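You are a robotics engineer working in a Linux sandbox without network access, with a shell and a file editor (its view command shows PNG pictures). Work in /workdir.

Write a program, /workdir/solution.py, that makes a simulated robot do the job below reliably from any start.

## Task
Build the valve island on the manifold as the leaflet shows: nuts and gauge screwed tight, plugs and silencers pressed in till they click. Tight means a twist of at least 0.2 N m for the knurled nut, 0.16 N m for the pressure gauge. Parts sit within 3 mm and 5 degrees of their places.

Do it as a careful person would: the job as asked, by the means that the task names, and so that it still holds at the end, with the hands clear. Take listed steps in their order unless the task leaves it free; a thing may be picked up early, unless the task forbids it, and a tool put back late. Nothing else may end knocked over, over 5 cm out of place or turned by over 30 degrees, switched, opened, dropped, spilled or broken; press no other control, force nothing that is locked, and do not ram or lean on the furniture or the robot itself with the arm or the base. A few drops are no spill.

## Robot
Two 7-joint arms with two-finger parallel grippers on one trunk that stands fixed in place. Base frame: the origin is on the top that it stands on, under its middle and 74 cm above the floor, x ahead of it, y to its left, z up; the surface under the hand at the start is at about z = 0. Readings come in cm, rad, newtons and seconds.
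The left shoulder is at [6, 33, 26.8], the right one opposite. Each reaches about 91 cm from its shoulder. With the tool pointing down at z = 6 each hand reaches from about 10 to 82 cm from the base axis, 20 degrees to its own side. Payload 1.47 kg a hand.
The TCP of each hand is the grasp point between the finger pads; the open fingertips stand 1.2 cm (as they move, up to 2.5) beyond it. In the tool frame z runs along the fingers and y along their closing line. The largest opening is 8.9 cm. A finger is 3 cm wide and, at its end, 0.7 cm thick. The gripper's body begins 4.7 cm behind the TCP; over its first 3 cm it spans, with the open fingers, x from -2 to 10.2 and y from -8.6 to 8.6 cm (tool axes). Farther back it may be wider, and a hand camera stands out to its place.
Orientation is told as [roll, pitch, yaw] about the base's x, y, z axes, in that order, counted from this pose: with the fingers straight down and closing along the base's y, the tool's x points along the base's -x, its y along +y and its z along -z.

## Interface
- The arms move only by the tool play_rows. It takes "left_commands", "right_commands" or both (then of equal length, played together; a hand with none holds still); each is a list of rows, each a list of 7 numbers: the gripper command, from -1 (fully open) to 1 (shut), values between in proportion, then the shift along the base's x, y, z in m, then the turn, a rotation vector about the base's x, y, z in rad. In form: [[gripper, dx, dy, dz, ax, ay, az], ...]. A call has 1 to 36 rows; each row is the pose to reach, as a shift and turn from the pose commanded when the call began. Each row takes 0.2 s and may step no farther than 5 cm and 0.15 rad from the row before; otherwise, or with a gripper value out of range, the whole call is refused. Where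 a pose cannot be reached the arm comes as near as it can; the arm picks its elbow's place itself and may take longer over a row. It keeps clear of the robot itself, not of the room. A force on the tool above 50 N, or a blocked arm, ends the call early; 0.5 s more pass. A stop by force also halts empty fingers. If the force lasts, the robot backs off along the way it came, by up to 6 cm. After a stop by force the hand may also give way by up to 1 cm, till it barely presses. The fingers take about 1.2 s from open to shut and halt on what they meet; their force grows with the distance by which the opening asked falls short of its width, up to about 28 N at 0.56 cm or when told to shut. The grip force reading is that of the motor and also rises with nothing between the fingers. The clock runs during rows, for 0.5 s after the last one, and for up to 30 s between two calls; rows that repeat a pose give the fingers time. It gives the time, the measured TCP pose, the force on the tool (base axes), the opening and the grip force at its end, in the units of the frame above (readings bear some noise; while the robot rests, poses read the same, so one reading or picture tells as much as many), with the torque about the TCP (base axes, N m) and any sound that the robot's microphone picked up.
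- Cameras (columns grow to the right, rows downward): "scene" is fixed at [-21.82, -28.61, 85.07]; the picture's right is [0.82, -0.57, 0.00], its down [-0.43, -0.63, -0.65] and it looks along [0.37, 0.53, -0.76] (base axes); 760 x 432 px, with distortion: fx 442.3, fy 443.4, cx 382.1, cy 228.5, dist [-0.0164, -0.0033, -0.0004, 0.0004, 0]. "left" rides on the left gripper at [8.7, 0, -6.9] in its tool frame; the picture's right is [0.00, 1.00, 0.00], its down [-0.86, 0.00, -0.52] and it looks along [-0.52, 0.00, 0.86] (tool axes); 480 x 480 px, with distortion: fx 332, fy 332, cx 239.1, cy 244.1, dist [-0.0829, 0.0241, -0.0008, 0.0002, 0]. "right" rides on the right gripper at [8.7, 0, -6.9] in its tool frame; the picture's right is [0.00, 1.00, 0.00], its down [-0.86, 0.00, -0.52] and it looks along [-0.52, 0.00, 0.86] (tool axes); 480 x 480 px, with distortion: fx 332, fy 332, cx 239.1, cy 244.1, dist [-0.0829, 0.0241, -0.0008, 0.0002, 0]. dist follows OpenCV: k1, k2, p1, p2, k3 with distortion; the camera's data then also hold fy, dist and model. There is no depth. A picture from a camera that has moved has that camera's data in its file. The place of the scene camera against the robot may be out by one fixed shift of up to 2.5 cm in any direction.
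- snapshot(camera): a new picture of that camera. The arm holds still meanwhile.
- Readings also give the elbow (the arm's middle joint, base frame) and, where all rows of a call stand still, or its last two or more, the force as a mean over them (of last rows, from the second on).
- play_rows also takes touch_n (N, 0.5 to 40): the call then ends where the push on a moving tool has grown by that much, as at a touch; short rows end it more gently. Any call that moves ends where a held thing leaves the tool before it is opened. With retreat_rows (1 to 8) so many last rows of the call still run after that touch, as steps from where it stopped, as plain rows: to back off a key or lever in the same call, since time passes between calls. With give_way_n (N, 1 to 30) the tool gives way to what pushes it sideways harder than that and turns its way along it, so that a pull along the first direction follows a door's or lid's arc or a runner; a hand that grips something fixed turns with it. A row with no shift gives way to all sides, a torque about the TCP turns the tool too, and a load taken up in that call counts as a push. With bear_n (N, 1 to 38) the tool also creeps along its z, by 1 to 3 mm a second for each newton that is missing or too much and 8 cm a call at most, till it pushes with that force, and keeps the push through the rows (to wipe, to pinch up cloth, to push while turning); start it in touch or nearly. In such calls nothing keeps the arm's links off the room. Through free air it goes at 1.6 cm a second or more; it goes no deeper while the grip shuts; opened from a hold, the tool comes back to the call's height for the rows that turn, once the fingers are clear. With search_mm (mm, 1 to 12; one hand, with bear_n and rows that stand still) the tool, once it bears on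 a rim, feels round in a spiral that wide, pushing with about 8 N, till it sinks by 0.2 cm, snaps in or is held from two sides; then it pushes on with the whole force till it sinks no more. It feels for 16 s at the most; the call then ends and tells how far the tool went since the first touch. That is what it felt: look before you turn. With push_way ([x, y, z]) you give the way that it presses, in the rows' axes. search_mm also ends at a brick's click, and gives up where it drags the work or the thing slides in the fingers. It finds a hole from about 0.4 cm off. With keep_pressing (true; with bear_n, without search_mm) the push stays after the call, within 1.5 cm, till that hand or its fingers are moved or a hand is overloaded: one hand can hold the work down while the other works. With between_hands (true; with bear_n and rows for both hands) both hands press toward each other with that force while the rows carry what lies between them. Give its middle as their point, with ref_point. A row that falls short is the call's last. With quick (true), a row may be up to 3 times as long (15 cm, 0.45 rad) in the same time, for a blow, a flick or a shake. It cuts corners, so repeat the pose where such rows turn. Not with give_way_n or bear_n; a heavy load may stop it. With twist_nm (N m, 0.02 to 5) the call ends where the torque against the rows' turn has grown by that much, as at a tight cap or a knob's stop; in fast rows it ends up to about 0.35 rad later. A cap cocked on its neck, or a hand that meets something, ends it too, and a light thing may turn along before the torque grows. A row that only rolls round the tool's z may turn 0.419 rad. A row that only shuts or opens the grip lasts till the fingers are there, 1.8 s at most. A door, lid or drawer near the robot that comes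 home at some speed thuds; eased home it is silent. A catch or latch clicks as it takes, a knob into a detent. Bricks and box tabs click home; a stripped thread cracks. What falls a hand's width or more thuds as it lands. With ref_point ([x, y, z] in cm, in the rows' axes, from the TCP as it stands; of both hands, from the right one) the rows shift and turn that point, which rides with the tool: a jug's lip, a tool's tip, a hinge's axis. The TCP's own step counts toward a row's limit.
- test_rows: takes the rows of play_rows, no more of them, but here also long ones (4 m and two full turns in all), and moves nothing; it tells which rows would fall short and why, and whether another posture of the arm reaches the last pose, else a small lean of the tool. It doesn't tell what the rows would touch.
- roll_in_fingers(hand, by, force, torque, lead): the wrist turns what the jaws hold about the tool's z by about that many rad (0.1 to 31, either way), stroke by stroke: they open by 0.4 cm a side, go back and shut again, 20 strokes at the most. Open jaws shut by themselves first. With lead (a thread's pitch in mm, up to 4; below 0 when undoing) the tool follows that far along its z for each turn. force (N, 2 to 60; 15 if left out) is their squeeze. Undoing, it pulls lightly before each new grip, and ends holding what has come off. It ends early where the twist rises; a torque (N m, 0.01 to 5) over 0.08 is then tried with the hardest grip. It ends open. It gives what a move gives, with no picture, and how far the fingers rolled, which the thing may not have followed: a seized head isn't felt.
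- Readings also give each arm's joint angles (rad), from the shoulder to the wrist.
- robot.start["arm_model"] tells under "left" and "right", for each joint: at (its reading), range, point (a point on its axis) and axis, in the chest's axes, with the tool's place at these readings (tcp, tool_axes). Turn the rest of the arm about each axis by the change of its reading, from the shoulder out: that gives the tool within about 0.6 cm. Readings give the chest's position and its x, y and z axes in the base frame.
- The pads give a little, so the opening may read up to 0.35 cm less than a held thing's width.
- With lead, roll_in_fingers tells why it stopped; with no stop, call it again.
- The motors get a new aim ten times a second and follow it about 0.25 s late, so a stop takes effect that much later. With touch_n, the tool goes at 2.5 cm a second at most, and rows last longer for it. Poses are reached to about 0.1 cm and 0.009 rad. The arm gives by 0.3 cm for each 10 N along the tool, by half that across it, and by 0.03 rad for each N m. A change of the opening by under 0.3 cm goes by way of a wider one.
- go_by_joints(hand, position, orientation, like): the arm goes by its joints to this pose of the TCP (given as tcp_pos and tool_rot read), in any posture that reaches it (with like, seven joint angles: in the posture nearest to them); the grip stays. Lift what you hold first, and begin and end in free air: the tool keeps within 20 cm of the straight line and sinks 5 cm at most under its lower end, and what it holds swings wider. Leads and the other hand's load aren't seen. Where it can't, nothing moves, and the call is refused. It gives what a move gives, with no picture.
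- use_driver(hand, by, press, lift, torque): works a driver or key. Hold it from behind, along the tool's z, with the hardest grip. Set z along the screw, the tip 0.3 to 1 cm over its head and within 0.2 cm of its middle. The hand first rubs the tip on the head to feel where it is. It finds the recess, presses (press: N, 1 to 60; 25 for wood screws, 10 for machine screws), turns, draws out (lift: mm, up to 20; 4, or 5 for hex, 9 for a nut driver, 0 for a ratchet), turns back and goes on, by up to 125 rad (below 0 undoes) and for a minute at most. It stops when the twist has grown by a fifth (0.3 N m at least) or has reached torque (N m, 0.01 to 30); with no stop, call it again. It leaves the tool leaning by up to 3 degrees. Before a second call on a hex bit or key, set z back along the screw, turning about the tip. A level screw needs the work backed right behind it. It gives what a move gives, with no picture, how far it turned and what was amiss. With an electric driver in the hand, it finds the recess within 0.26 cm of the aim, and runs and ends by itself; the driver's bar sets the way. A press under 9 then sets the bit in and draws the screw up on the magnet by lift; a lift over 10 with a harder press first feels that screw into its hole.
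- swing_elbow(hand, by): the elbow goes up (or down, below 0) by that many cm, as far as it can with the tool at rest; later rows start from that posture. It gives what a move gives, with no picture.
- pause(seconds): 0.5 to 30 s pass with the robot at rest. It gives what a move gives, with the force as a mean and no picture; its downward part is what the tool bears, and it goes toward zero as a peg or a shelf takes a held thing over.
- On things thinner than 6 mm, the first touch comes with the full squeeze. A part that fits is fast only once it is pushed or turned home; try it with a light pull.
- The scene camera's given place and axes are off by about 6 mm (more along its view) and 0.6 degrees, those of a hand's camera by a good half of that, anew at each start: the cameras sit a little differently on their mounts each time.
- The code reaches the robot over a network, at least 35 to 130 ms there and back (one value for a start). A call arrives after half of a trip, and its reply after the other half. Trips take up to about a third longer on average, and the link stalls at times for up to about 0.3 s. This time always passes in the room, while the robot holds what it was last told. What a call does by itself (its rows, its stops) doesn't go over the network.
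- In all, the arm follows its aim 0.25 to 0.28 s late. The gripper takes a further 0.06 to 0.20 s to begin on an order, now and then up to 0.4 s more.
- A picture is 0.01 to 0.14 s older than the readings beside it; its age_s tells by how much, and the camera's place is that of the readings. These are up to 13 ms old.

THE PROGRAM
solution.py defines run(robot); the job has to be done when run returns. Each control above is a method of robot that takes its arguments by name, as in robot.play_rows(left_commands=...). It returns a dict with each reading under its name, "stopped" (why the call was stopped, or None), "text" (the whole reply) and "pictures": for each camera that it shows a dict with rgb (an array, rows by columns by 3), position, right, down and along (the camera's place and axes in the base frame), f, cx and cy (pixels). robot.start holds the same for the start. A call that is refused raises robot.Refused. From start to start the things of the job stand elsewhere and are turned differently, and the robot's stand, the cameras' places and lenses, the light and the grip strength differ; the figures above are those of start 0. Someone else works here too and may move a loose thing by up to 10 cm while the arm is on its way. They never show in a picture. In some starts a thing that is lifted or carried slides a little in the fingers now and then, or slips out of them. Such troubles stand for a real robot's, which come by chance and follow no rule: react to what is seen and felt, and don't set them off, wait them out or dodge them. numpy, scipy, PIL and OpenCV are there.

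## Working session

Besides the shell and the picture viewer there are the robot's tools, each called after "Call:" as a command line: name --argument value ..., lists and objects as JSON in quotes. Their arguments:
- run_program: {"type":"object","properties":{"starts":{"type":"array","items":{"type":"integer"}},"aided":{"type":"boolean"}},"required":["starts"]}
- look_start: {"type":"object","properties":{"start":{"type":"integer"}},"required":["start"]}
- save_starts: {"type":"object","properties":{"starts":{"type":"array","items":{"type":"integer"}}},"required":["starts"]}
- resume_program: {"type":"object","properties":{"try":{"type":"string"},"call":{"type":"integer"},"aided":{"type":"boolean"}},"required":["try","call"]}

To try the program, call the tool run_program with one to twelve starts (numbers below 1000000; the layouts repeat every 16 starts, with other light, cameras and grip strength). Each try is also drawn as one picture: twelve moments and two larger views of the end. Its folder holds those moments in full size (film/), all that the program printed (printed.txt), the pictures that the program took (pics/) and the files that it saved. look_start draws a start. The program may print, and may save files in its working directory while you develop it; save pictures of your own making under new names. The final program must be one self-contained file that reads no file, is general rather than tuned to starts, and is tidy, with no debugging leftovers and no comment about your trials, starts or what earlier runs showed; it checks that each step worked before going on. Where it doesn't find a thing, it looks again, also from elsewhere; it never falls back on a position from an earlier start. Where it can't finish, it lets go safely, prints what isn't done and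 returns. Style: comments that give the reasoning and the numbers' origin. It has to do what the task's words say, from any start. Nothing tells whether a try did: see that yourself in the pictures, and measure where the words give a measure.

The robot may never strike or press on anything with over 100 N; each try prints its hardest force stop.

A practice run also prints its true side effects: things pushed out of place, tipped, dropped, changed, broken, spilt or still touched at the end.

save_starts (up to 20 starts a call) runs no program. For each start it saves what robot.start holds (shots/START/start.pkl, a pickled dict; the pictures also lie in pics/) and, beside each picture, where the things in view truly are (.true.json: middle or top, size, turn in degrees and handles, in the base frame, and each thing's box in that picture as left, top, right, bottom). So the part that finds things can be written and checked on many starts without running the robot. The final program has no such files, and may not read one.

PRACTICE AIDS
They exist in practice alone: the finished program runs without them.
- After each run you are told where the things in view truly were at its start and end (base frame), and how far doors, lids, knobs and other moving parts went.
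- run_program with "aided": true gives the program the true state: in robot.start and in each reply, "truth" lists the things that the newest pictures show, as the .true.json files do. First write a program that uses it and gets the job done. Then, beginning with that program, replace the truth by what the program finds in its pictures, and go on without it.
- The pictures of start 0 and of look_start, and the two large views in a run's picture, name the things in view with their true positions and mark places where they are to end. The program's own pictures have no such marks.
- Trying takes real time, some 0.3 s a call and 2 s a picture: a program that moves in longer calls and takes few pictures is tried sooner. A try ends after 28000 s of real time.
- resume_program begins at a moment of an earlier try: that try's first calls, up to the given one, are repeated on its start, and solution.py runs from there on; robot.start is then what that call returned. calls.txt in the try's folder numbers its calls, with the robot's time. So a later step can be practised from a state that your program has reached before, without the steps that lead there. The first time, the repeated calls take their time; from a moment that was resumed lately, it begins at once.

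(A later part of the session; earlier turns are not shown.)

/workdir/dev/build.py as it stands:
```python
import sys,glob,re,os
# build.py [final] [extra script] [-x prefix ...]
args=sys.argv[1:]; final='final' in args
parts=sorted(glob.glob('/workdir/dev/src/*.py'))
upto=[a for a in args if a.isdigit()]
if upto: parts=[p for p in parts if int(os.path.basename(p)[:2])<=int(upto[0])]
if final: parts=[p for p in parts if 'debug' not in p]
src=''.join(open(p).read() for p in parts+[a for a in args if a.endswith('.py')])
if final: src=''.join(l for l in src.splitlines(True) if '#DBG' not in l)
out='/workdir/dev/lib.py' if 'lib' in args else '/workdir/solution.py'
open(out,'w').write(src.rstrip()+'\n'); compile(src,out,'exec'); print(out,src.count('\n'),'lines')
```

```bash
cd /workdir/dev/src; cat 70_grasps* 85_job* 90_run*
```

```text
# --------------------------------------------------------------------------------------
# Choosing a hand, a grasp and the arm's posture. Costs are in points: a plain grasp from
# above in the open has about 1, and one that is only just possible about 10.
# --------------------------------------------------------------------------------------
class Faces:
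    """Two opposite sides of a part that the pads can hold, and the patch that both offer."""

    def __init__(self, middle, axis, width, patch, cost=0.0, best=0.0):
        self.pose = shift(middle) @ {"x": turn(Z, math.pi / 2), "y": np.eye(4),
                                     "z": turn(X, math.pi / 2)}[axis]
        self.width, self.half, self.cost = width, np.array(patch) / 2, cost
        self.best = best * X  # where on the patch the grip does most good


# Long parts are held between their middle and their hole. The other pairs of faces serve to
# right a part that lies on its side.
VALVE_FACES = [Faces((0, 0, 1.49), "y", 2.56, (8.36, 2.98), best=1.0),
               Faces((-2.7, 0, 1.49), "z", 2.98, (2.4, 2.56), cost=1)]
FACES = {
    BLUE_VALVE: VALVE_FACES, GOLD_VALVE: VALVE_FACES,
    COIL: [Faces((0, 0, 1.38), "y", 2.79, (7.58, 2.75), best=0.9),
           Faces((0, 0, 1.38), "z", 2.75, (7.58, 2.79), cost=1)],
    PLUG: [Faces((0, 0, 1.98), "y", 2.2, (2.4, 2.39)),
           Faces((-0.535, 0, 2.0), "x", 3.47, (1.2, 1.2), cost=2),
           Faces((0, 0, 1.585), "z", 3.17, (0.75, 1.15), cost=2)],
    NUT: [Faces((0, 0, 1.05), "y", 2.5, (0, 1.1))],
    SILENCER: [Faces((0, 0, 2.8), "y", 1.6, (0, 2.8))],
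    GAUGE: [Faces((0, 0, 2.9), "y", 4.2, (0, 1.7))],
}


def plane_grid(half, counts):
    x, z = np.meshgrid(*(np.linspace(-h, h, n) for h, n in zip(half, counts)))
    return np.column_stack([x.ravel(), np.zeros(x.size), z.ravel()])


class Grasps:
    """Ways of holding a part: the tool's poses in its frame, with their faces and costs.

    Grasps of one group differ only in where the pads lie, not in how the tool is turned.
    """

    def __init__(self, tools, faces, costs, groups, leeway=0.1):
        self.tools, self.faces = np.array(tools), np.array(faces)
        self.leeway = leeway  # clearance to spare for a grasp that comes out a little different
        self.costs, self.groups = np.array(costs, float), np.array(groups)
        self.widths = np.array([pair.width for pair in faces])


@functools.lru_cache(maxsize=None)
def grasps_for(kind):
    """Grasps from all round each pair of faces, rated by how much of them the pads cover."""
    rows, groups, body = [], itertools.count(), kind.solid(np.eye(4), 0.3)
    for faces in FACES[kind]:
        patch = plane_grid(faces.half, (25, 15))
        tips = plane_grid(faces.half + (0.9, 0.2), (11 if faces.half[0] else 7, 13))
        most = min(1.0, 2.7 / max(2 * faces.half[0], 0.1))
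        balls = hand_balls(faces.width + 1.2)
        palm = balls[balls[:, 2] < -2]
        for angle, side in itertools.product(np.arange(24) * math.pi / 12, (0, math.pi)):
            tool = turn(Y, angle) @ FINGERS_DOWN @ turn(Z, side)
            across, _, along = np.moveaxis((patch - tips[:, None]) @ tool[:3, :3], -1, 0)
            covered = (np.abs(across) < 1.35) & (along < 0) & (along > -3.2)
            share = np.minimum(covered.mean(1) / most, 1)
            weights = covered / np.maximum(covered.sum(1, keepdims=True), 1)
            costs = (faces.cost + 2.5 * (1 - share) + 0.5 * np.abs((weights * across).sum(1))
                     + 0.25 * np.linalg.norm(weights @ patch - faces.best, axis=1))
            tools = faces.pose @ shift(tips) @ tool @ shift(-fingertip(faces.width) * Z)
            good = (share > 0.28) & (clearance(apply(tools, palm[:, :3]), palm[:, 3], [body]) > 0)
            group = next(groups)
            rows += [(tools[i], faces, costs[i], group) for i in np.flatnonzero(good)]
    return Grasps(*zip(*rows))


def same_poses(kind, pose):
    """The poses that a part may be taken to have: a round one can be held at any spin."""
    count = 1 if not kind.round else 16 if abs(pose[2, 2]) > 0.99 else 2
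    return pose @ turn(Z, np.arange(count) * math.tau / count)


# A way of getting at a part: its pose, the tool's poses from the part out to where it hovers,
# the joint angles there, and how far the fingers stand open.
Access = collections.namedtuple("Access", "cost place way joints opening")


class Site:
    """Where a part is taken or left: the poses that it may have there, and the hand's way out,
    which rises straight up and then draws back along the fingers."""

    def __init__(self, places, rise, back, margins=(0.8, 0.5), lean_cost=0.5):
        self.places, self.rise, self.back = places, rise, back
        self.margins = margins  # by how much the fingers stand wider than the part, best first
        self.lean_cost = lean_cost

    def ways(self, tools):
        risen = shift(self.rise * Z) @ tools
        return np.array([tools, risen, risen @ shift(-self.back / 2 * Z), risen @ shift(-self.back * Z)])

    def hand_costs(self, grasps, solids, most_lean, worth_trying=True):
        """Cost and opening for each grasp at each place, as far as the hand alone goes."""
        leans = np.arccos(np.clip(-grasps.tools[:, :3, 2] @ self.places[:, 2, :3].T, -1, 1))
        level = np.abs(grasps.tools[:, :3, 1] @ self.places[:, 2, :3].T) < 0.1
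        costs, openings = np.full(leans.shape, np.inf), np.zeros(leans.shape)
        for width, (rank, margin) in itertools.product(set(grasps.widths), enumerate(self.margins)):
            wanted = (worth_trying & (grasps.widths == width))[:, None]
            index, place = np.nonzero(wanted & level & (leans < most_lean) & np.isinf(costs))
            ways = self.ways(self.places[place] @ grasps.tools[index])
            slack = way_slack(ways, width, width + margin, solids, grasps.leeway)
            index, place, slack = (values[slack > grasps.leeway] for values in (index, place, slack))
            lean = leans[index, place]
            costs[index, place] = (0.7 * rank + 1.2 * np.maximum(0.5 - slack, 0)
                                   + 2 * lean ** 2 + self.lean_cost * (lean > 0.1))
            openings[index, place] = width + margin
        return costs, openings

    def accesses(self, hand, kind, grasps, chosen, hand_costs, solids):
        """The hand's best access for each of the chosen grasps that has one."""
        row, place = np.nonzero(np.isfinite(hand_costs[0][chosen]))
        index = chosen[row]
        ways = self.ways(self.places[place] @ grasps.tools[index])
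        costs, joints = arm_costs(hand, ways)
        costs += hand_costs[0][index, place]
        found, load = {}, kind.balls
        for i in np.argsort(costs)[:np.isfinite(costs).sum()]:
            if index[i] not in found:
                carried = apply(ways[2:, i] @ inverse(grasps.tools[index[i]]), load[:, :3])
                if clearance(carried, load[:, 3], solids).min() > 0:
                    found[index[i]] = Access(costs[i], self.places[place[i]], ways[:, i], joints[i],
                                             hand_costs[1][index[i], place[i]])
        return found


def way_slack(ways, width, opening, solids, needed):
    """Least clearance of the hand along each of some ways, shut on a width or open."""
    balls = np.vstack([hand_balls(width), hand_balls(opening)])
    tips = balls[:, 2] > fingertip(opening) - 0.5
    slack = np.full(ways.shape[1], AMPLE)
    # Most ways fail at the fingertips, so those are tried first.
    for tools, some in [(ways[0], balls[tips])] + [(tools, hand_balls(opening)) for tools in ways]:
        alive = np.flatnonzero(slack > needed)
        if len(alive):
            slack[alive] = np.minimum(slack[alive], clearance(
                apply(tools[alive], some[:, :3]), some[:, 3], solids + COLUMNS))
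    return slack


def strain(joints):
    """Cost of a posture. The robot swings the elbow once the last joint is beyond 1.7 rad; the
    arm is soft when stretched and near itself when folded; a straight wrist has to whirl."""
    elbow, wrist, roll = joints[..., 3], np.abs(joints[..., 5]), np.abs(joints[..., 6])
    return (1.5 * np.maximum(roll - 1.7, 0) + 4 * np.maximum(1.2 - elbow, 0)
            + 12 * np.maximum(elbow - 2.97, 0) + 10 * np.maximum(0.35 - wrist, 0))


def arm_costs(hand, ways, postures=POSTURES):
    """Cost of the arm's best posture for each of some ways, and its joint angles at their ends."""
    solids = hand.surroundings(other_joints=hand.other.parking_place())
    costs, ends = np.full(ways.shape[1], np.inf), np.zeros((ways.shape[1], 7))
    for posture in postures:
        base = 2 * abs(posture[0]) + 1.5 * posture[1]
        index = np.flatnonzero(costs > base)
        joints, worst = None, np.zeros(len(index))
        for tools in ways:
            if not len(index):
                break
            last = joints
            joints, valid = hand.arm.solve(tools[index], posture, seed=last)
            if last is not None:
                valid &= np.abs(joints - last).max(1) < 0.9
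            index, joints, worst = index[valid], joints[valid], worst[valid]
            if len(index):
                slack = hand.arm.clearance(joints, solids)
                worst = np.maximum(worst, strain(joints) + 0.5 * (AMPLE - slack))
                index, joints, worst = (values[slack > 0.3] for values in (index, joints, worst))
        if len(index):
            total = base + worst + 0.25 * effort(joints - hand.joints) + hand.reluctance(joints)
            better = total < costs[index]
            costs[index[better]], ends[index[better]] = total[better], joints[better]
    return costs, ends


# A hand with its access to each of one or two sites, by the same grasp.
Plan = collections.namedtuple("Plan", "cost hand faces accesses")
NO_PLAN = Plan(np.inf, None, None, None)


def plan_grasp(hands, kind, grasps, sites, solids):
    """The best hand and grasp that serve at all these sites. Leaning ones are slow to go
    through, so they are only tried where no plain one does well."""
    best = NO_PLAN
    for most_lean, enough in ((0.1, 3.5), (0.6, 5.0), (1.6, np.inf)):
        totals, rated = grasps.costs, []
        for site in sites:
            rated.append(site.hand_costs(grasps, solids, most_lean, totals < best.cost))
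            totals = totals + rated[-1][0].min(1)
        # Of each group the best one, and another that keeps its distance from it.
        chosen = []
        for group in np.unique(grasps.groups[totals < best.cost]):
            members = np.flatnonzero((grasps.groups == group) & (totals < best.cost))
            members = members[np.argsort(totals[members])]
            apart = np.linalg.norm(grasps.tools[members, :3, 3] - grasps.tools[members[0], :3, 3], axis=1)
            chosen += [members[0], *members[apart > 2.0][:1]]
        for hand in hands:
            left, found = np.array(chosen, int), []
            for site, costs in zip(sites, rated):
                found.append(site.accesses(hand, kind, grasps, left, costs, solids))
                left = np.array(list(found[-1]), int)
            for index in left:
                accesses = [by_grasp[index] for by_grasp in found]
                cost = grasps.costs[index] + sum(access.cost for access in accesses)
                if cost < best.cost:
                    best = Plan(cost, hand, grasps.faces[index], accesses)
        if best.cost < enough:
            break
    return best


# --------------------------------------------------------------------------------------
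# The job
# --------------------------------------------------------------------------------------
def leaflet_seats(manifold):
    """The 19 places in the leaflet's order; stations count from the silencers' end."""
    valves = (BLUE_VALVE, GOLD_VALVE, GOLD_VALVE, BLUE_VALVE)
    # Each layer of a station: its kinds, its x and z, and how far above that it meets its guide.
    layers = ((valves, 0.0, MANIFOLD_TOP, 7.0), ((COIL,) * 4, 0.2, 5.8, 4.0),
              ((NUT,) * 4, STUD_X, 8.6, 1.2), ((PLUG,) * 4, -2.2, 7.82, 0.78))
    seats = [Seat(f"{kind.name} of station {number}", kind, manifold @ flat(x, y, z), depth)
             for kinds, x, z, depth in layers
             for number, (kind, y) in enumerate(zip(kinds, STATIONS), 1)]
    seats += [Seat(f"{name} silencer", SILENCER, manifold @ flat(*hole, 1.42), 1.38)
              for name, hole in zip(("far", "near"), SILENCER_HOLES)]
    return seats + [Seat("gauge", GAUGE, manifold @ flat(*GAUGE_HOLE, 1.7), 1.1)]


class Job:
    def __init__(self, cell):
        self.cell, self.room = cell, cell.room
        self.seats = leaflet_seats(cell.room.manifold)

    def build(self):
        for seat in self.seats:
            self.fill(seat)

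    def fill(self, seat):
        """Takes one step after another from how things stand, till the seat's part is in place."""
        troubles = []
        log('SEAT', seat.name)  #DBG
        for _ in range(60):
            try:
                holder = next((hand for hand in self.cell.hands if hand.held is not None), None)
                if holder is not None:
                    self.deliver(holder, seat)
                elif seat.part is None:
                    self.fetch(seat)
                else:
                    self.finish(seat)
            except Trouble as trouble:
                troubles.append(trouble)
                log('TROUBLE', trouble)  #DBG
            if seat.done:
                return
            if len(troubles) > 12:
                break
        raise Trouble(f"gave up on the {seat.name}" + "".join(f": {last}" for last in troubles[-1:]))

    # ---- choosing ----

    def spot(self, hand, seat, kind, rest):
        """A site on the open table where this hand can leave a part for a hand that can fit it."""
        def off_best_reach(points, hand):
            return np.maximum(np.abs(np.linalg.norm(points - hand.arm.foot, axis=-1) - 43) - 8, 0)

        points = np.mgrid[10:62:2, -80:80:2, 1:2].reshape(3, -1).T
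        points = points[self.room.on_table(points, 8)]
        free = np.min([solid.distance(points) for solid in self.room.solids() + COLUMNS
                       if solid.high[2] > 0.5], 0)
        fitter = min(self.cell.hands, key=lambda hand: off_best_reach(seat.pose[:3, 3], hand))
        merit = np.minimum(free, 10) - 0.25 * (off_best_reach(points, hand) + off_best_reach(points, fitter))
        merit[free < kind.shape.radius + 0.5] = -np.inf
        places = []
        for _ in range(3):
            point = points[merit.argmax()]
            merit[np.linalg.norm(points - point, axis=1) < 8] = -np.inf
            for yaw in kind.yaws(rest, 8):
                pose = turn(Z, yaw) @ rest
                pose = moved(pose, (point - apply(pose, kind.shape.middle)) * (1, 1, 0))
                places.append(same_poses(kind, pose))
        return Site(np.concatenate(places), 1.2, 7.0)

    def plan(self, hands, part, seat):
        """How to get a part, loose or held, to its seat; and whether that goes directly.

        If not, it is first set down in the open: upright if it can be, or else on end, from where
        a leaning grasp rights it, or else as it lies.
        """
        kind, solids = part.kind, self.room.solids([part])
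        if hands[0].held is part:
            sites = []
            grasps = Grasps([inverse(hands[0].hold)], [hands[0].faces], [0], [0], leeway=-0.08)
        else:
            sites = [Site(same_poses(kind, part.pose), 1.2, 7.0, margins=(1.2, 0.6))]
            grasps = grasps_for(kind)
        best = direct = NO_PLAN
        if kind is seat.kind:
            best = direct = plan_grasp(hands, kind, grasps, sites + [seat.site], solids)
        lying = max(kind.rests, key=lambda rest: rest[2, :3] @ part.pose[2, :3])
        for (extra, rest), hand in itertools.product(zip((9, 12, 18), kind.rests[:2] + [lying]), hands):
            extra += 8 * part.moves
            if extra < best.cost:
                plan = plan_grasp([hand], kind, grasps, sites + [self.spot(hand, seat, kind, rest)], solids)
                if plan.cost + extra < best.cost:
                    best = plan._replace(cost=plan.cost + extra)
        log('   plan', kind.name, part.middle, 'tilt %.0f' % math.degrees(tilt_of(part.pose)), 'sharp %.0f' % part.sharpness, 'direct' if best is direct else 'RESTAGE', log_plan(best))  #DBG
        return best, best is direct

    # ---- looking ----

    def look_at(self, point, distance, afresh=()):
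        """Pictures a place with the hand that is better placed for it."""
        hands = sorted(self.cell.hands, key=lambda hand: abs(np.linalg.norm(point - hand.arm.foot) - 38))
        for hand in hands:
            try:
                picture = hand.view(point, distance, leans=(-0.3, 0, -0.54, -0.8, 0.3, -1.1),
                                    unlike=self.last_views(hand, point), why="look")
            except Trouble:
                if hand is hands[-1]:
                    raise
            else:
                self.views.append((hand, point, picture))
                self.room.observe(picture, afresh)
                return picture

    views = []

    def last_views(self, hand, point):
        return [picture for other, place, picture in self.views[-3:]
                if other is hand and np.linalg.norm(place - point) < 3]

    def look_closely(self, part):
        """Looks at a part from up to three sides till it shows sharply; else it isn't there."""
        for distance in (17, 20, 24):
            self.look_at(part.middle, distance, [part])
            if part not in self.room.parts or part.sharpness >= SHARP:
                return
        self.room.parts.remove(part)

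    def loose(self, kind):
        return [part for part in self.room.parts if part.kind is kind and not part.fitted]

    def search(self, kind):
        for _, picture in self.cell.sweep():
            self.room.observe(picture)
            if self.loose(kind):
                return
        raise Trouble(f"no loose {kind.name} is to be seen")

    # ---- the steps ----

    def fetch(self, seat):
        """Goes for the part that is easiest to bring to a seat, and takes it if it is as expected."""
        parts = self.loose(seat.kind)
        if not parts:
            return self.search(seat.kind)
        options = []
        for part in sorted(parts, key=lambda part: (-part.moves, tilt_of(part.pose), -part.sharpness)):
            options.append((*self.plan(self.cell.hands, part, seat), part))
            if options[-1][0].cost < 3.5:
                break
        plan, direct, part = min(options, key=lambda option: option[0].cost)
        if not direct or plan is NO_PLAN:
            blurred = [part for part in parts if part.sharpness < SHARP]
            if blurred:
                return self.look_closely(blurred[0])
        if plan is NO_PLAN:
            raise Trouble(f"no hand gets at a {seat.kind.name}")

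        hand = plan.hand
        approach(hand, plan.accesses[0])
        picture = hand.look("hover")
        self.room.observe(picture, [part])
        log('   seen', part in self.room.parts, 'sharp %.0f' % part.sharpness, log_truth(part, picture))  #DBG
        if part not in self.room.parts:
            return self.look_at(part.middle, 34)  # it can't have been moved far
        if part.sharpness < SHARP:
            return self.look_closely(part)
        plan, _ = self.plan([hand], part, seat)
        if plan is not NO_PLAN:
            access = plan.accesses[0]
            by, spin = difference(access.way[-1], hand.aim)
            if (np.linalg.norm(by) < 2.5 and np.linalg.norm(spin) < 0.3
                    and np.abs(access.joints - hand.joints).max() < 0.5):
                hand.grip(access.opening)
                hand.line(access.way[-1])
                take(hand, part, plan)

    def deliver(self, hand, seat):
        """Brings the held part to its seat, or to where it can be taken better."""
        self.check_grip(hand)
        plan, direct = self.plan([hand], hand.held, seat)
        if plan is NO_PLAN:
            raise Trouble(f"there is no place for the {hand.held.kind.name} as it is held")
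        access = plan.accesses[0]
        approach(hand, access)
        self.check_grip(hand)
        if measure_hold(hand) > 0:
            return
        if direct:
            Insertion(hand, seat, access).run()
        else:
            set_down(hand, access)

    def check_grip(self, hand):
        if hand.opening < hand.faces.width - 0.6:
            kind, hand.held = hand.held.kind, None
            self.look_at(hand.pose[:3, 3] * (1, 1, 0), 34)
            raise Trouble(f"the {kind.name} has slipped out of the fingers")

    def finish(self, seat):
        """Makes a part fast that is in its seat, and sees that it is in its place."""
        if not seat.fast:
            if seat.kind in TIGHT:
                Screwing(self.cell, seat).run()
            else:
                press(self.cell, seat)
            return
        hand = min(self.cell.hands, key=lambda hand: hand.parked)
        picture = hand.look("seated")
        freedom = np.diag([0.1, 0.1, 0.3, 0.02, 0.02, 0.03])
        pose, support = fit_edges(seat.kind.shape, seat.pose, [picture], freedom, reaches=(8, 5, 3, 2, 2))
        log('   SEATED', seat.name, 'support %.2f' % support, *difference(pose, seat.pose), log_truth(seat.part, picture))  #DBG
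        seat.done = True


def run(robot):
    cell, job = Cell(robot), None
    pickle.dump(dict(robot.start), open('start.pkl', 'wb'))  #DBG
    try:
        cell.survey()
        R = cell.room; pickle.dump((R.manifold, R.plate, R.leaflet, R.low, R.high, R.right_limit, {h.name: h.mount for h in cell.hands}), open('room.pkl', 'wb')); log('SURVEY', [sum(p.kind is k for p in R.parts) for k in KINDS])  #DBG
        job = Job(cell)
        job.build()
    except Trouble as trouble:
        print(trouble)
    except Exception: log(traceback.format_exc()); print(traceback.format_exc()[-600:])  #DBG
    for hand in cell.hands:
        hand.park()
    print("done", job and sum(seat.done for seat in job.seats), cell.reply["time"])
```

```bash
cd /workdir/dev/src; cat 80_handling*
```

```text
# --------------------------------------------------------------------------------------
# Taking parts and putting them in
# --------------------------------------------------------------------------------------
class Seat:
    """A part's place on the manifold. It meets its stud or hole `depth` cm above that."""

    def __init__(self, name, kind, pose, depth):
        self.name, self.kind, self.pose, self.depth = name, kind, pose, depth
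        # A thread is best started with the tool upright, which can turn it at once.
        self.site = Site(same_poses(kind, pose), depth + 0.6, 4.0, lean_cost=2.0 if kind in TIGHT else 0.5)
        self.part = None  # what is in it,
        self.fast = False  # whether that has been felt to be home, clicked or tight,
        self.done = False  # and whether it has then been seen in its place


TIGHT = {NUT: 0.2, GAUGE: 0.16}  # N m, as the task says
CLICKS = (PLUG, SILENCER)


def approach(hand, access):
    """Travels to where an access begins, with the fingers as it wants them."""
    hand.other.park()
    if hand.held is None:
        hand.grip(min(access.opening, hand.asked))
    if effort(hand.joints - access.joints) > 0.05:
        hand.travel(access.joints)
    if hand.held is None:
        hand.grip(access.opening)


def withdraw(hand, way):
    """Goes back out along a way, straight up at first."""
    rise = way[1][2, 3] - hand.aim[2, 3]
    if rise > 0.1:
        hand.nudge(rise * Z, step=min(0.4 * rise + 0.3, 1.5))
    if hand.line(way[-1]):
        raise Trouble("the hand stopped on its way out")


def take(hand, part, plan):
    """Grips a part and lifts it."""
    access, faces = plan.accesses[0], plan.faces
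    try:
        for pose, step in ((access.way[1], 0.5), (access.way[0], 0.3)):
            if hand.line(pose, step=step, touch_n=6):
                raise Trouble(f"the fingers met something on their way to the {part.kind.name}")
        hand.settle(access.way[0])
        hand.grip(0.0)
        if not -0.4 < hand.opening - faces.width < 0.3:
            raise Trouble(f"the fingers shut to {hand.opening:.1f} cm on the {part.kind.name}")
        # The pads draw the faces in between them and square them.
        hold = inverse(hand.pose) @ access.place
        _, axis, _, middle = (hold @ faces.pose)[:3].T
        hand.hold = shift(-middle[1] * Y) @ turn_about(middle, np.cross(axis, Y * np.sign(axis[1]))) @ hold
        hand.held, hand.faces = part, faces
        hand.cell.room.parts.remove(part)
    except Trouble:
        hand.grip(access.opening)
        part.sharpness = min(part.sharpness, SHARP / 2)
        raise
    finally:
        withdraw(hand, access.way)


def let_go(hand, opening):
    """Opens the fingers and tells the room where the part is."""
    part, hand.held = hand.held, None
    part.pose = hand.pose @ hand.hold
    hand.cell.room.parts.append(part)
    hand.grip(opening)
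    return part


def measure_hold(hand):
    """Sees how the part sits in the fingers; it may have slid or tipped between the pads.

    Returns by how many cm that changed what was known.
    """
    picture, shape = hand.look("hold"), hand.held.kind.shape
    known = hand.pose @ hand.hold
    across, closing, along = hand.pose[:3, :3].T
    freedom = np.array([(*0.3 * across, 0, 0, 0), (*0.3 * along, 0, 0, 0), (0, 0, 0, *0.05 * closing)])
    pose, support = fit_edges(shape, known, [picture], freedom, reaches=(5, 3, 2, 2))
    log('   hold', hand.held.kind.name, 'support %.2f' % support, 'change', *difference(inverse(hand.pose) @ pose, hand.hold), log_truth(hand.held, picture, known), log_truth(hand.held, picture, pose))  #DBG
    middle = apply(known, shape.middle)
    for x, z, pitch in itertools.product((0, -0.5, 0.5, -1.1, 1.1), (0, 0.5, 1.1, -0.5), (0, -0.2, 0.2)):
        if support > 0.6:
            break
        guess = shift(x * across + z * along) @ turn_about(middle, pitch * closing) @ known
        other, other_support = fit_edges(shape, guess, [picture], freedom, reaches=(12, 8, 5, 3, 2, 2))
        if other_support > support + 0.08:
            pose, support = other, other_support
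            log('   hold, better', 'support %.2f' % support, 'change', *difference(inverse(hand.pose) @ pose, hand.hold), log_truth(hand.held, picture, pose))  #DBG
    change = np.linalg.norm(apply(pose, shape.corners) - apply(known, shape.corners), axis=1).mean()
    if change < 0.15:  # no more than the error of this picture
        return 0.0
    hand.hold = inverse(hand.pose) @ pose
    return change


def set_down(hand, access):
    """Sets the held part on the table."""
    try:
        if hand.line(access.way[1], step=0.5, touch_n=6):
            raise Trouble("something is in the way where a part was to be set down")
        hand.line(moved(access.way[0], -0.4 * Z), step=0.12, touch_n=2.5)
        part = let_go(hand, access.opening)
        part.pose, part.sharpness = moved(part.pose, (access.place - part.pose)[2, 3] * Z), SHARP / 2
        part.moves += 1
    finally:
        withdraw(hand, access.way)


class Insertion:
    """Putting the held part into its seat, by feel."""

    # Holes take in what comes within 0.15 cm, so taps this far apart leave no gap.
    TAPS = [(0, 0)] + [(radius * math.cos(angle), radius * math.sin(angle))
                       for radius, count in ((0.2, 6), (0.4, 10))
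                       for angle in np.arange(count) * math.tau / count]

    def __init__(self, hand, seat, access):
        self.hand, self.seat, self.access = hand, seat, access
        self.clicked = False

    @property
    def height(self):
        """How far the part stands above its place, if it has not slid in the fingers."""
        return (self.hand.pose @ self.hand.hold)[2, 3] - self.seat.pose[2, 3]

    def sink(self, to, force, step=0.12):
        """Lowers the part to a height, or till it bears. The robot stops 0.25 s late, which at
        0.12 cm a row adds some 4 N. Returns whether it bore."""
        stopped = self.hand.nudge((to - self.height) * Z, step=step, touch_n=force)
        self.clicked |= bool(re.search(r"heard:.*(snap|click)", self.hand.cell.reply["text"]))
        log('      height', self.height, 'clicked' * self.clicked)  #DBG
        return bool(stopped)

    def run(self):
        hand, seat = self.hand, self.seat
        try:
            self.find_entry()
            if seat.kind in TIGHT:
                self.start_thread()
            else:
                seat.fast = self.click() if seat.kind in CLICKS else self.slide()
            seat.part = let_go(hand, self.access.opening)
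            seat.part.pose, seat.part.fitted = seat.pose, True
        finally:
            withdraw(hand, self.access.way)

    def find_entry(self):
        hand, seat = self.hand, self.seat
        home = self.access.place @ inverse(hand.hold)
        for number, offset in enumerate(self.TAPS):
            above = moved(home, (*offset, seat.depth + 0.35))
            if hand.line(above, step=0.5, touch_n=8) and number == 0:
                raise Trouble(f"something is in the way over the place of the {seat.name}")
            hand.settle(above)
            force = 8 if seat.kind in CLICKS else 4
            self.sink(max(seat.depth - 0.9, -0.3), force)
            if self.height < seat.depth - 0.15:
                return
            hand.nudge((seat.depth + 0.35 - self.height) * Z)
        raise Trouble(f"the {seat.name} finds no way in")

    def give_way(self):
        """Lets the stud, which now guides the part, have its way with the tool."""
        hand = self.hand
        hand.line(moved(hand.aim, (hand.pose - hand.aim)[:3, 3] * (1, 1, 0)))

    def slide(self):
        """Down the stud, and onto the pin that holds the part straight."""
        hand = self.hand
        stud = apply(self.seat.pose, self.seat.kind.shape.prisms[1].base)
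        for _ in range(4):
            if not self.sink(0.9, 14, step=0.5):
                break
            self.give_way()
        for yaw in (0, 0, 0.025, -0.05, 0.075, -0.1):  # half a degree is 0.04 cm at the pin
            if yaw:
                hand.line(shift(0.2 * Z) @ turn_about(stud, yaw * Z) @ hand.aim, step=0.2)
            bore = self.sink(-0.5, 10, step=0.15)
            if self.height < 0.13:
                return bore and self.height > -0.2
            self.give_way()
        raise Trouble(f"the {self.seat.name} sticks {self.height:.1f} cm above its place")

    def click(self):
        """Pushes the part past its catch, which takes up to 13 N; the pads slip at about 20 N."""
        if not self.clicked or self.height > 0.13:
            self.sink(-0.6, 14)
        if abs(self.height) > 0.15:
            return False
        if not self.clicked:  # a click may go unheard: a light pull tells
            self.clicked = bool(self.hand.nudge(0.5 * Z, step=0.07, touch_n=3)) and self.height < 0.2
            self.sink(-0.3, 5)
        return self.clicked

    def start_thread(self):
        """Turns the part under a light push, as far as there is room, before it is let go."""
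        hand, axis = self.hand, self.seat.pose[:3, 3]
        poses = np.array([turn_about(axis, -angle * Z) @ hand.aim for angle in np.arange(1, 13) * 0.125])
        joints, solids, count = hand.joints, hand.surroundings(), 0
        balls = hand_balls(self.access.opening)
        for pose in poses:
            (joints,), (valid,) = hand.arm.solve(pose[None], seed=joints)
            if not valid or abs(joints[6]) > 2.6 or hand.slack(joints[None], solids, balls)[0] < 0.1:
                break
            count += 1
        if count:
            hand.play([(0.0, moved(pose, -0.1 * Z)) for pose in poses[:count]], twist_nm=0.2)
            turned = turn_about(axis, difference(hand.aim, self.access.way[0])[1] * Z)
            self.access = self.access._replace(way=turned @ self.access.way)


def plan_upright(cell, seat, point, width, opening, spans):
    """A hand, and its access with the fingers straight down to a point in a seat's frame, from
    which it can roll clockwise by one of these numbers of sixteenths of half a turn."""
    rolls = turn(Z, -np.arange(32) * math.pi / 16)
    tools = seat.pose @ shift(point) @ rolls @ FINGERS_DOWN @ shift(-fingertip(width) * Z)
    ways = Site(None, 3.5, 4.0).ways(tools)
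    slack = way_slack(ways, width, opening, cell.room.solids([seat.part]), 0.05)
    best = (np.inf, None, None, 0)
    for hand, posture in itertools.product(cell.hands, POSTURES):
        costs, joints = arm_costs(hand, ways, [posture])
        costs = np.where(slack > 0.05, costs + 1.2 * np.maximum(0.5 - slack, 0), np.inf)
        for begin, span in itertools.product(range(32), spans):
            index = (begin + np.arange(span + 1)) % 32
            cost = costs[index].max() + (24 / span if span else 0)  # short strokes take longer
            if cost < best[0] and np.abs(np.diff(joints[index], axis=0)).max(initial=0) < 0.5:
                best = (cost, hand, Access(cost, seat.pose, ways[:, begin], joints[begin], opening), span)
    if best[1] is None:
        raise Trouble(f"no hand gets at the {seat.name} from above")
    log('   upright', best[1].name, 'cost', best[0], 'span', best[3], best[2].joints)  #DBG
    return best[1:]


def press(cell, seat):
    """Presses a part home with the shut fingertips, and feels how high its top then stands."""
    # Valves and coils are pressed over the pin that they sit on, clear of their stud.
    top = seat.kind.shape.corners[:, 2].max() if seat.kind in CLICKS else seat.kind.shape.prisms[0].length
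    point = (0 if seat.kind in CLICKS else -1.7, 0, top)
    hand, access, _ = plan_upright(cell, seat, point, 0.0, 0.0, [0])
    approach(hand, access)
    try:
        if not hand.line(moved(access.way[0], 1.7 * Z), step=0.5, touch_n=6):
            hand.settle(hand.aim)
            hand.line(moved(access.way[0], -1.0 * Z), step=0.15, touch_n=20)
        height = hand.pose[2, 3] - access.way[0][2, 3]
        log('   pressed', seat.name, height)  #DBG
    finally:
        withdraw(hand, access.way)
    seat.fast = abs(height) < 0.17
    if not seat.fast:
        raise Trouble(f"the top of the {seat.name} is {height:.1f} cm off its height")
    return hand


class Screwing:
    """Running a nut or the gauge down its thread, stroke by stroke, and tightening it."""

    def __init__(self, cell, seat):
        self.seat, self.tight = seat, TIGHT[seat.kind]
        faces = FACES[seat.kind][0]
        # The pads are long enough to cover the part all the way down its thread.
        tips = (0, 0, 0.45 if seat.kind is NUT else 1.9)
        self.hand, self.access, span = plan_upright(cell, seat, tips, faces.width, faces.width + 0.9,
                                                    (16, 12, 8, 6, 4))
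        self.width = faces.width
        self.stroke = 0.985 * span * math.pi / 16  # just short of half a turn at the most
        self.angle = self.turned = 0.0

    def pose(self, angle, sink=0.0):
        return moved(self.centre, -sink * Z, -angle * Z)

    def roll(self, to, step, opening, **options):
        """Rolls to an angle. Going forward the tool sinks a little faster than the thread does,
        so as to keep a light push on it."""
        angles = np.linspace(self.angle, to, math.ceil(abs(to - self.angle) / step) + 1)
        steps = [(opening, self.pose(angle, 0.03 * angle)) for angle in angles]
        stopped = self.hand.play(steps + steps[-1:], **options)
        reached = to
        if stopped:
            reached = self.stroke / 2 - difference(self.hand.aim, self.pose(self.stroke / 2))[1][2]
        if opening == 0:
            self.turned += reached - self.angle
        self.angle = reached
        return stopped

    def regrip(self):
        hand = self.hand
        hand.grip(self.access.opening)
        if self.angle and self.roll(0.0, 0.4, self.access.opening):
            raise Trouble(f"the fingers met something round the {self.seat.name}")
        hand.grip(0.0)
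        if abs(hand.opening - self.width) > 0.4:
            raise Trouble(f"the fingers shut to {hand.opening:.1f} cm on the {self.seat.name}")

    def tighten(self):
        """Turns on in small steps and reads the twist at rest. Returns the most that it held for
        two steps; that is all the pads can give once they ride over the nut's corners, which they
        do every eighth of a turn."""
        twists, most = [], 0.0
        while most < 1.5 * self.tight and len(twists) < 22:
            if self.angle > self.stroke - 0.05:
                self.regrip()
            self.roll(self.angle + 0.05, 0.05, 0.0)
            twists.append(self.hand.reading("torque")[2])
            most = max(most, np.mean(twists[-2:]) if len(twists) > 1 else 0)
        log('   twists', np.array(twists), 'most', most, 'turned', self.turned)  #DBG
        return most

    def run(self):
        hand, access = self.hand, self.access
        approach(hand, access)
        try:
            if hand.line(access.way[0], step=0.5, touch_n=6):
                raise Trouble(f"the fingers met something on their way to the {self.seat.name}")
            hand.settle(access.way[0])
            self.centre = hand.aim
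            # The threads take 41 and 25 rad. The gauge's wide drum doesn't slip in the pads, so
            # it is turned slowly enough for a stop to come in time.
            while self.turned < 60:
                self.regrip()
                if self.roll(self.stroke, 0.4 if self.seat.kind is NUT else 0.22, 0.0, twist_nm=0.13):
                    self.seat.fast = self.tighten() > 1.1 * self.tight
                if self.seat.fast or abs(hand.joints[2] - access.joints[2]) > 0.4:
                    return hand  # tight; or the elbow has drifted, and the arm has to come anew
            raise Trouble(f"the {self.seat.name} turns without getting tight")
        finally:
            hand.grip(access.opening)
            withdraw(hand, moved_way(access.way, hand.aim))


def moved_way(way, tool):
    """An upright way with the tool rolled as it now is."""
    way = way.copy()
    way[:, :3, :3] = tool[:3, :3]
    return way
```

```bash
cd /workdir; python dev/build.py && python -c "import ast;ast.parse(open('solution.py').read())" && wc -l solution.py; ls runs | tail -3
```

```text
/workdir/solution.py 2401 lines
2401 solution.py
017_start41
017_start42
017_start43
```

Call:
run_program --starts '[0,3,9,13]' --aided true

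```text
start 0: the program crashed; ended at 200 s after 102 calls; force stops 0; side effects: air valve4 is still touched; picture: runs/018_start0/film.png
truly, at the start (base frame, cm): blue lift valve middle [34.8, 36.2, 1.8], turned -104.0 degrees; black coil middle [31.2, 46.7, 1.4], turned 67.0 degrees; gold stroke valve middle [33.1, 24.6, 1.8], turned -4.0 degrees; black coil middle [40.6, 49.0, 1.4], turned -51.0 degrees; black coil middle [28.0, 65.0, 1.4], turned 53.0 degrees; knurled nut middle [26.2, -1.6, 2.8], turned -76.0 degrees; grey plug middle [8.9, 8.0, 1.6], turned -60.0 degrees; knurled nut middle [19.1, -5.4, 2.8], turned -67.0 degrees; grey plug middle [10.8, -18.4, 1.6], turned 100.0 degrees; knurled nut middle [21.7, -10.3, 2.8], turned -104.0 degrees; grey plug middle [29.0, 11.6, 1.6], turned 61.0 degrees; knurled nut middle [28.4, -10.9, 2.8], turned -122.0 degrees; grey plug middle [40.9, -6.0, 1.6], turned 156.0 degrees; white silencer middle [48.5, -7.5, 2.3], turned 4.0 degrees; white silencer middle [28.8, 26.0, 2.3], turned 18.0 degrees; pressure gauge middle [36.5, 14.1, 2.0], turned 19.0 degrees
truly, at the end (base frame, cm): blue lift valve middle [36.5, -20.8, 1.8], turned -175.0 degrees; black coil middle [31.2, 46.7, 1.4], turned 67.0 degrees; gold stroke valve middle [33.1, 24.6, 1.8], turned -4.0 degrees; black coil middle [15.7, 49.9, 1.4], turned -26.0 degrees; gold stroke valve middle [13.2, 71.2, 1.8], turned 139.0 degrees; black coil middle [40.6, 49.0, 1.4], turned -51.0 degrees; blue lift valve middle [40.7, 59.9, 22.7], turned 168.0 degrees; black coil middle [28.0, 65.0, 1.4], turned 53.0 degrees; knurled nut middle [26.2, -1.6, 2.8], turned -76.0 degrees; grey plug middle [8.9, 8.0, 1.6], turned -60.0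 degrees; knurled nut middle [19.1, -5.4, 2.8], turned -67.0 degrees; grey plug middle [10.8, -18.4, 1.6], turned 100.0 degrees; knurled nut middle [21.7, -10.3, 2.8], turned -104.0 degrees; grey plug middle [29.0, 11.6, 1.6], turned 61.0 degrees; knurled nut middle [28.4, -10.9, 2.8], turned -122.0 degrees; grey plug middle [40.9, -6.0, 1.6], turned 156.0 degrees
gave up on the blue valve of station 1: the left arm was refused its way: it found no way there; nothing moved
Traceback (most recent call last):
  File "solution.py", line 2400, in run
    hand.park()
    ~~~~~~~~~^^
  File "solution.py", line 1429, in park
    self.travel(self.parking_place())
    ~~~~~~~~~~~^^^^^^^^^^^^^^^^^^^^^^
  File "solution.py", line 1386, in travel
    self.go(joints)
    ~~~~~~~^^^^^^^^
  File "solution.py", line 1413, in go
    raise Trouble(f"the {self.name} arm was refused its way: {refusal}") from None
<run_path>.Trouble: the left arm was refused its way: it found no way there; nothing moved

start 3: the program ran to its end; ended at 953 s after 760 calls; force stops 0; side effects: air coil3 is still touched; picture: runs/018_start3/film.png
truly, at the start (base frame, cm): blue lift valve middle [38.4, 54.1, 1.8], turned 23.0 degrees; black coil middle [17.4, 26.1, 1.4], turned -60.0 degrees; gold stroke valve middle [39.5, 37.5, 1.8], turned 25.0 degrees; black coil middle [24.5, 42.2, 1.4], turned 163.0 degrees; gold stroke valve middle [18.7, 58.9, 1.8], turned 82.0 degrees; black coil middle [36.7, 70.5, 1.4], turned -148.0 degrees; blue lift valve middle [49.0, 42.2, 1.8], turned -77.0 degrees; black coil middle [54.0, 58.6, 1.4], turned -119.0 degrees; knurled nut middle [37.0, -1.1, 2.8], turned -85.0 degrees; grey plug middle [48.5, -2.5, 1.6], turned -150.0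 degrees; knurled nut middle [39.7, -9.8, 2.8], turned -73.0 degrees; grey plug middle [43.6, 17.1, 1.6], turned -33.0 degrees; knurled nut middle [31.7, -3.9, 2.8], turned -105.0 degrees; grey plug middle [40.2, 11.0, 1.6], turned -82.0 degrees; knurled nut middle [34.6, -14.1, 2.8], turned -78.0 degrees; grey plug middle [23.0, -3.2, 1.6], turned 163.0 degrees
truly, at the end (base frame, cm): blue lift valve middle [30.8, 32.4, 4.6], turned -90.0 degrees; black coil middle [17.4, 26.1, 1.4], turned -60.0 degrees; gold stroke valve middle [30.7, 26.8, 4.6], turned -90.0 degrees; black coil middle [24.5, 42.2, 1.4], turned 163.0 degrees; gold stroke valve middle [30.7, 21.2, 4.6], turned -90.0 degrees; black coil middle [18.3, 57.2, 39.2], turned -27.0 degrees; blue lift valve middle [30.7, 15.6, 4.6], turned -90.0 degrees; black coil middle [54.0, 58.6, 1.4], turned -119.0 degrees; knurled nut middle [37.0, -1.1, 2.8], turned -85.0 degrees; grey plug middle [48.5, -2.5, 1.6], turned -150.0 degrees; knurled nut middle [39.7, -9.8, 2.8], turned -73.0 degrees; grey plug middle [43.6, 17.1, 1.6], turned -33.0 degrees; knurled nut middle [31.7, -3.9, 2.8], turned -105.0 degrees; grey plug middle [40.2, 11.0, 1.6], turned -82.0 degrees; knurled nut middle [34.6, -14.1, 2.8], turned -78.0 degrees; grey plug middle [23.0, -3.2, 1.6], turned 163.0 degrees
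gave up on the coil of station 1: the coil of station 1 finds no way in
done 4 952.8

start 9: the program ran to its end; ended at 477 s after 325 calls; force stops 0; side effects: air coil4 is still touched; picture: runs/018_start9/film.png
truly, at the start (base frame, cm): blue lift valve middle [36.4, -1.2, 1.8], turned 120.0 degrees; black coil middle [5.5, 18.3, 1.4], turned 130.0 degrees; gold stroke valve middle [45.7, 14.0, 1.8], turned -58.0 degrees; black coil middle [23.1, 14.9, 1.4], turned -21.0 degrees; gold stroke valve middle [23.6, 44.7, 1.8], turned 49.0 degrees; black coil middle [37.2, 35.1, 1.4], turned -89.0 degrees; blue lift valve middle [33.3, 13.5, 1.8], turned 67.0 degrees; black coil middle [34.8, 24.0, 1.4], turned -139.0 degrees; knurled nut middle [20.1, -36.3, 2.8], turned -96.0 degrees; grey plug middle [11.1, -52.9, 1.6], turned -168.0 degrees; knurled nut middle [28.3, -38.9, 2.8], turned -74.0 degrees; grey plug middle [30.6, -23.7, 1.6], turned -141.0 degrees; knurled nut middle [19.8, -45.8, 2.8], turned -64.0 degrees; grey plug middle [10.3, -46.7, 1.6], turned 36.0 degrees; knurled nut middle [28.1, -46.5, 2.8], turned -71.0 degrees; grey plug middle [39.5, -52.6, 1.6], turned -43.0 degrees
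truly, at the end (base frame, cm): blue lift valve middle [20.7, -2.6, 4.6], turned -90.0 degrees; black coil middle [5.5, 18.3, 1.4], turned 130.0 degrees; gold stroke valve middle [20.7, -8.2, 4.6], turned -90.0 degrees; black coil middle [23.1, 14.9, 1.4], turned -21.0 degrees; gold stroke valve middle [20.7, -13.8, 4.6], turned -90.0 degrees; black coil middle [37.2, 35.1, 1.4], turned -89.0 degrees; blue lift valve middle [20.8, -19.4, 4.6], turned -90.0 degrees; black coil middle [18.2, 56.9, 39.2], turned -27.0 degrees; knurled nut middle [20.1, -36.3, 2.8], turned -96.0 degrees; grey plug middle [11.1, -52.9, 1.6], turned -168.0 degrees; knurled nut middle [28.3, -38.9, 2.8], turned -74.0 degrees; grey plug middle [30.6, -23.7, 1.6], turned -141.0 degrees; knurled nut middle [19.8, -45.8, 2.8], turned -64.0 degrees; grey plug middle [10.3, -46.7, 1.6], turned 36.0 degrees; knurled nut middle [28.1, -46.5, 2.8], turned -71.0 degrees; grey plug middle [39.5, -52.6, 1.6], turned -43.0 degrees
gave up on the coil of station 1: the coil of station 1 sticks 0.3 cm above its place
done 4 476.8

start 13: the program ran to its end; ended at 1774 s after 993 calls; force stops 0; side effects: none; picture: runs/018_start13/film.png
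truly, at the start (base frame, cm): blue lift valve middle [56.7, 72.1, 1.8], turned 139.0 degrees; black coil middle [47.1, 23.4, 1.4], turned -161.0 degrees; gold stroke valve middle [45.1, 45.7, 1.8], turned -1.0 degrees; black coil middle [19.4, 30.3, 1.4], turned 166.0 degrees; gold stroke valve middle [34.4, 54.0, 1.8], turned 169.0 degrees; black coil middle [19.8, 47.1, 1.4], turned -81.0 degrees; blue lift valve middle [16.5, 68.3, 1.8], turned -34.0 degrees; black coil middle [42.3, 67.1, 1.4], turned 46.0 degrees; knurled nut middle [37.3, -2.1, 2.8], turned -81.0 degrees; grey plug middle [46.8, -3.7, 1.6], turned -112.0 degrees; knurled nut middle [28.2, -5.0, 2.8], turned -92.0 degrees; grey plug middle [24.8, -23.0, 1.6], turned -60.0 degrees; knurled nut middle [38.4, -10.5, 2.8], turned -99.0 degrees; grey plug middle [22.3, -12.9, 1.6], turned -67.0 degrees; knurled nut middle [31.2, -10.4, 2.8], turned -55.0 degrees; grey plug middle [18.1, -0.7, 1.6], turned -93.0 degrees
truly, at the end (base frame, cm): blue lift valve middle [30.7, 15.6, 4.6], turned -90.0 degrees; black coil middle [31.2, 32.4, 7.2], turned -90.0 degrees; gold stroke valve middle [30.8, 26.8, 4.6], turned -90.0 degrees; black coil middle [31.2, 15.6, 7.2], turned -90.0 degrees; gold stroke valve middle [30.7, 21.2, 4.6], turned -90.0 degrees; black coil middle [31.2, 26.8, 7.2], turned -90.0 degrees; blue lift valve middle [30.8, 32.4, 4.6], turned -90.0 degrees; black coil middle [31.2, 21.2, 7.2], turned -90.0 degrees; knurled nut middle [33.4, 21.2, 9.4], turned -76.0 degrees; grey plug middle [28.2, 15.6, 9.4], turned -90.0 degrees; knurled nut middle [33.4, 15.6, 9.4], turned -87.0 degrees; grey plug middle [28.3, 21.2, 9.4], turned -90.0 degrees; knurled nut middle [33.4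, 26.8, 9.4], turned -81.0 degrees; grey plug middle [28.3, 26.8, 9.5], turned -90.0 degrees; knurled nut middle [33.4, 32.4, 9.4], turned -32.0 degrees; grey plug middle [28.3, 32.4, 9.4], turned -90.0 degrees
done 19 1774.3
```

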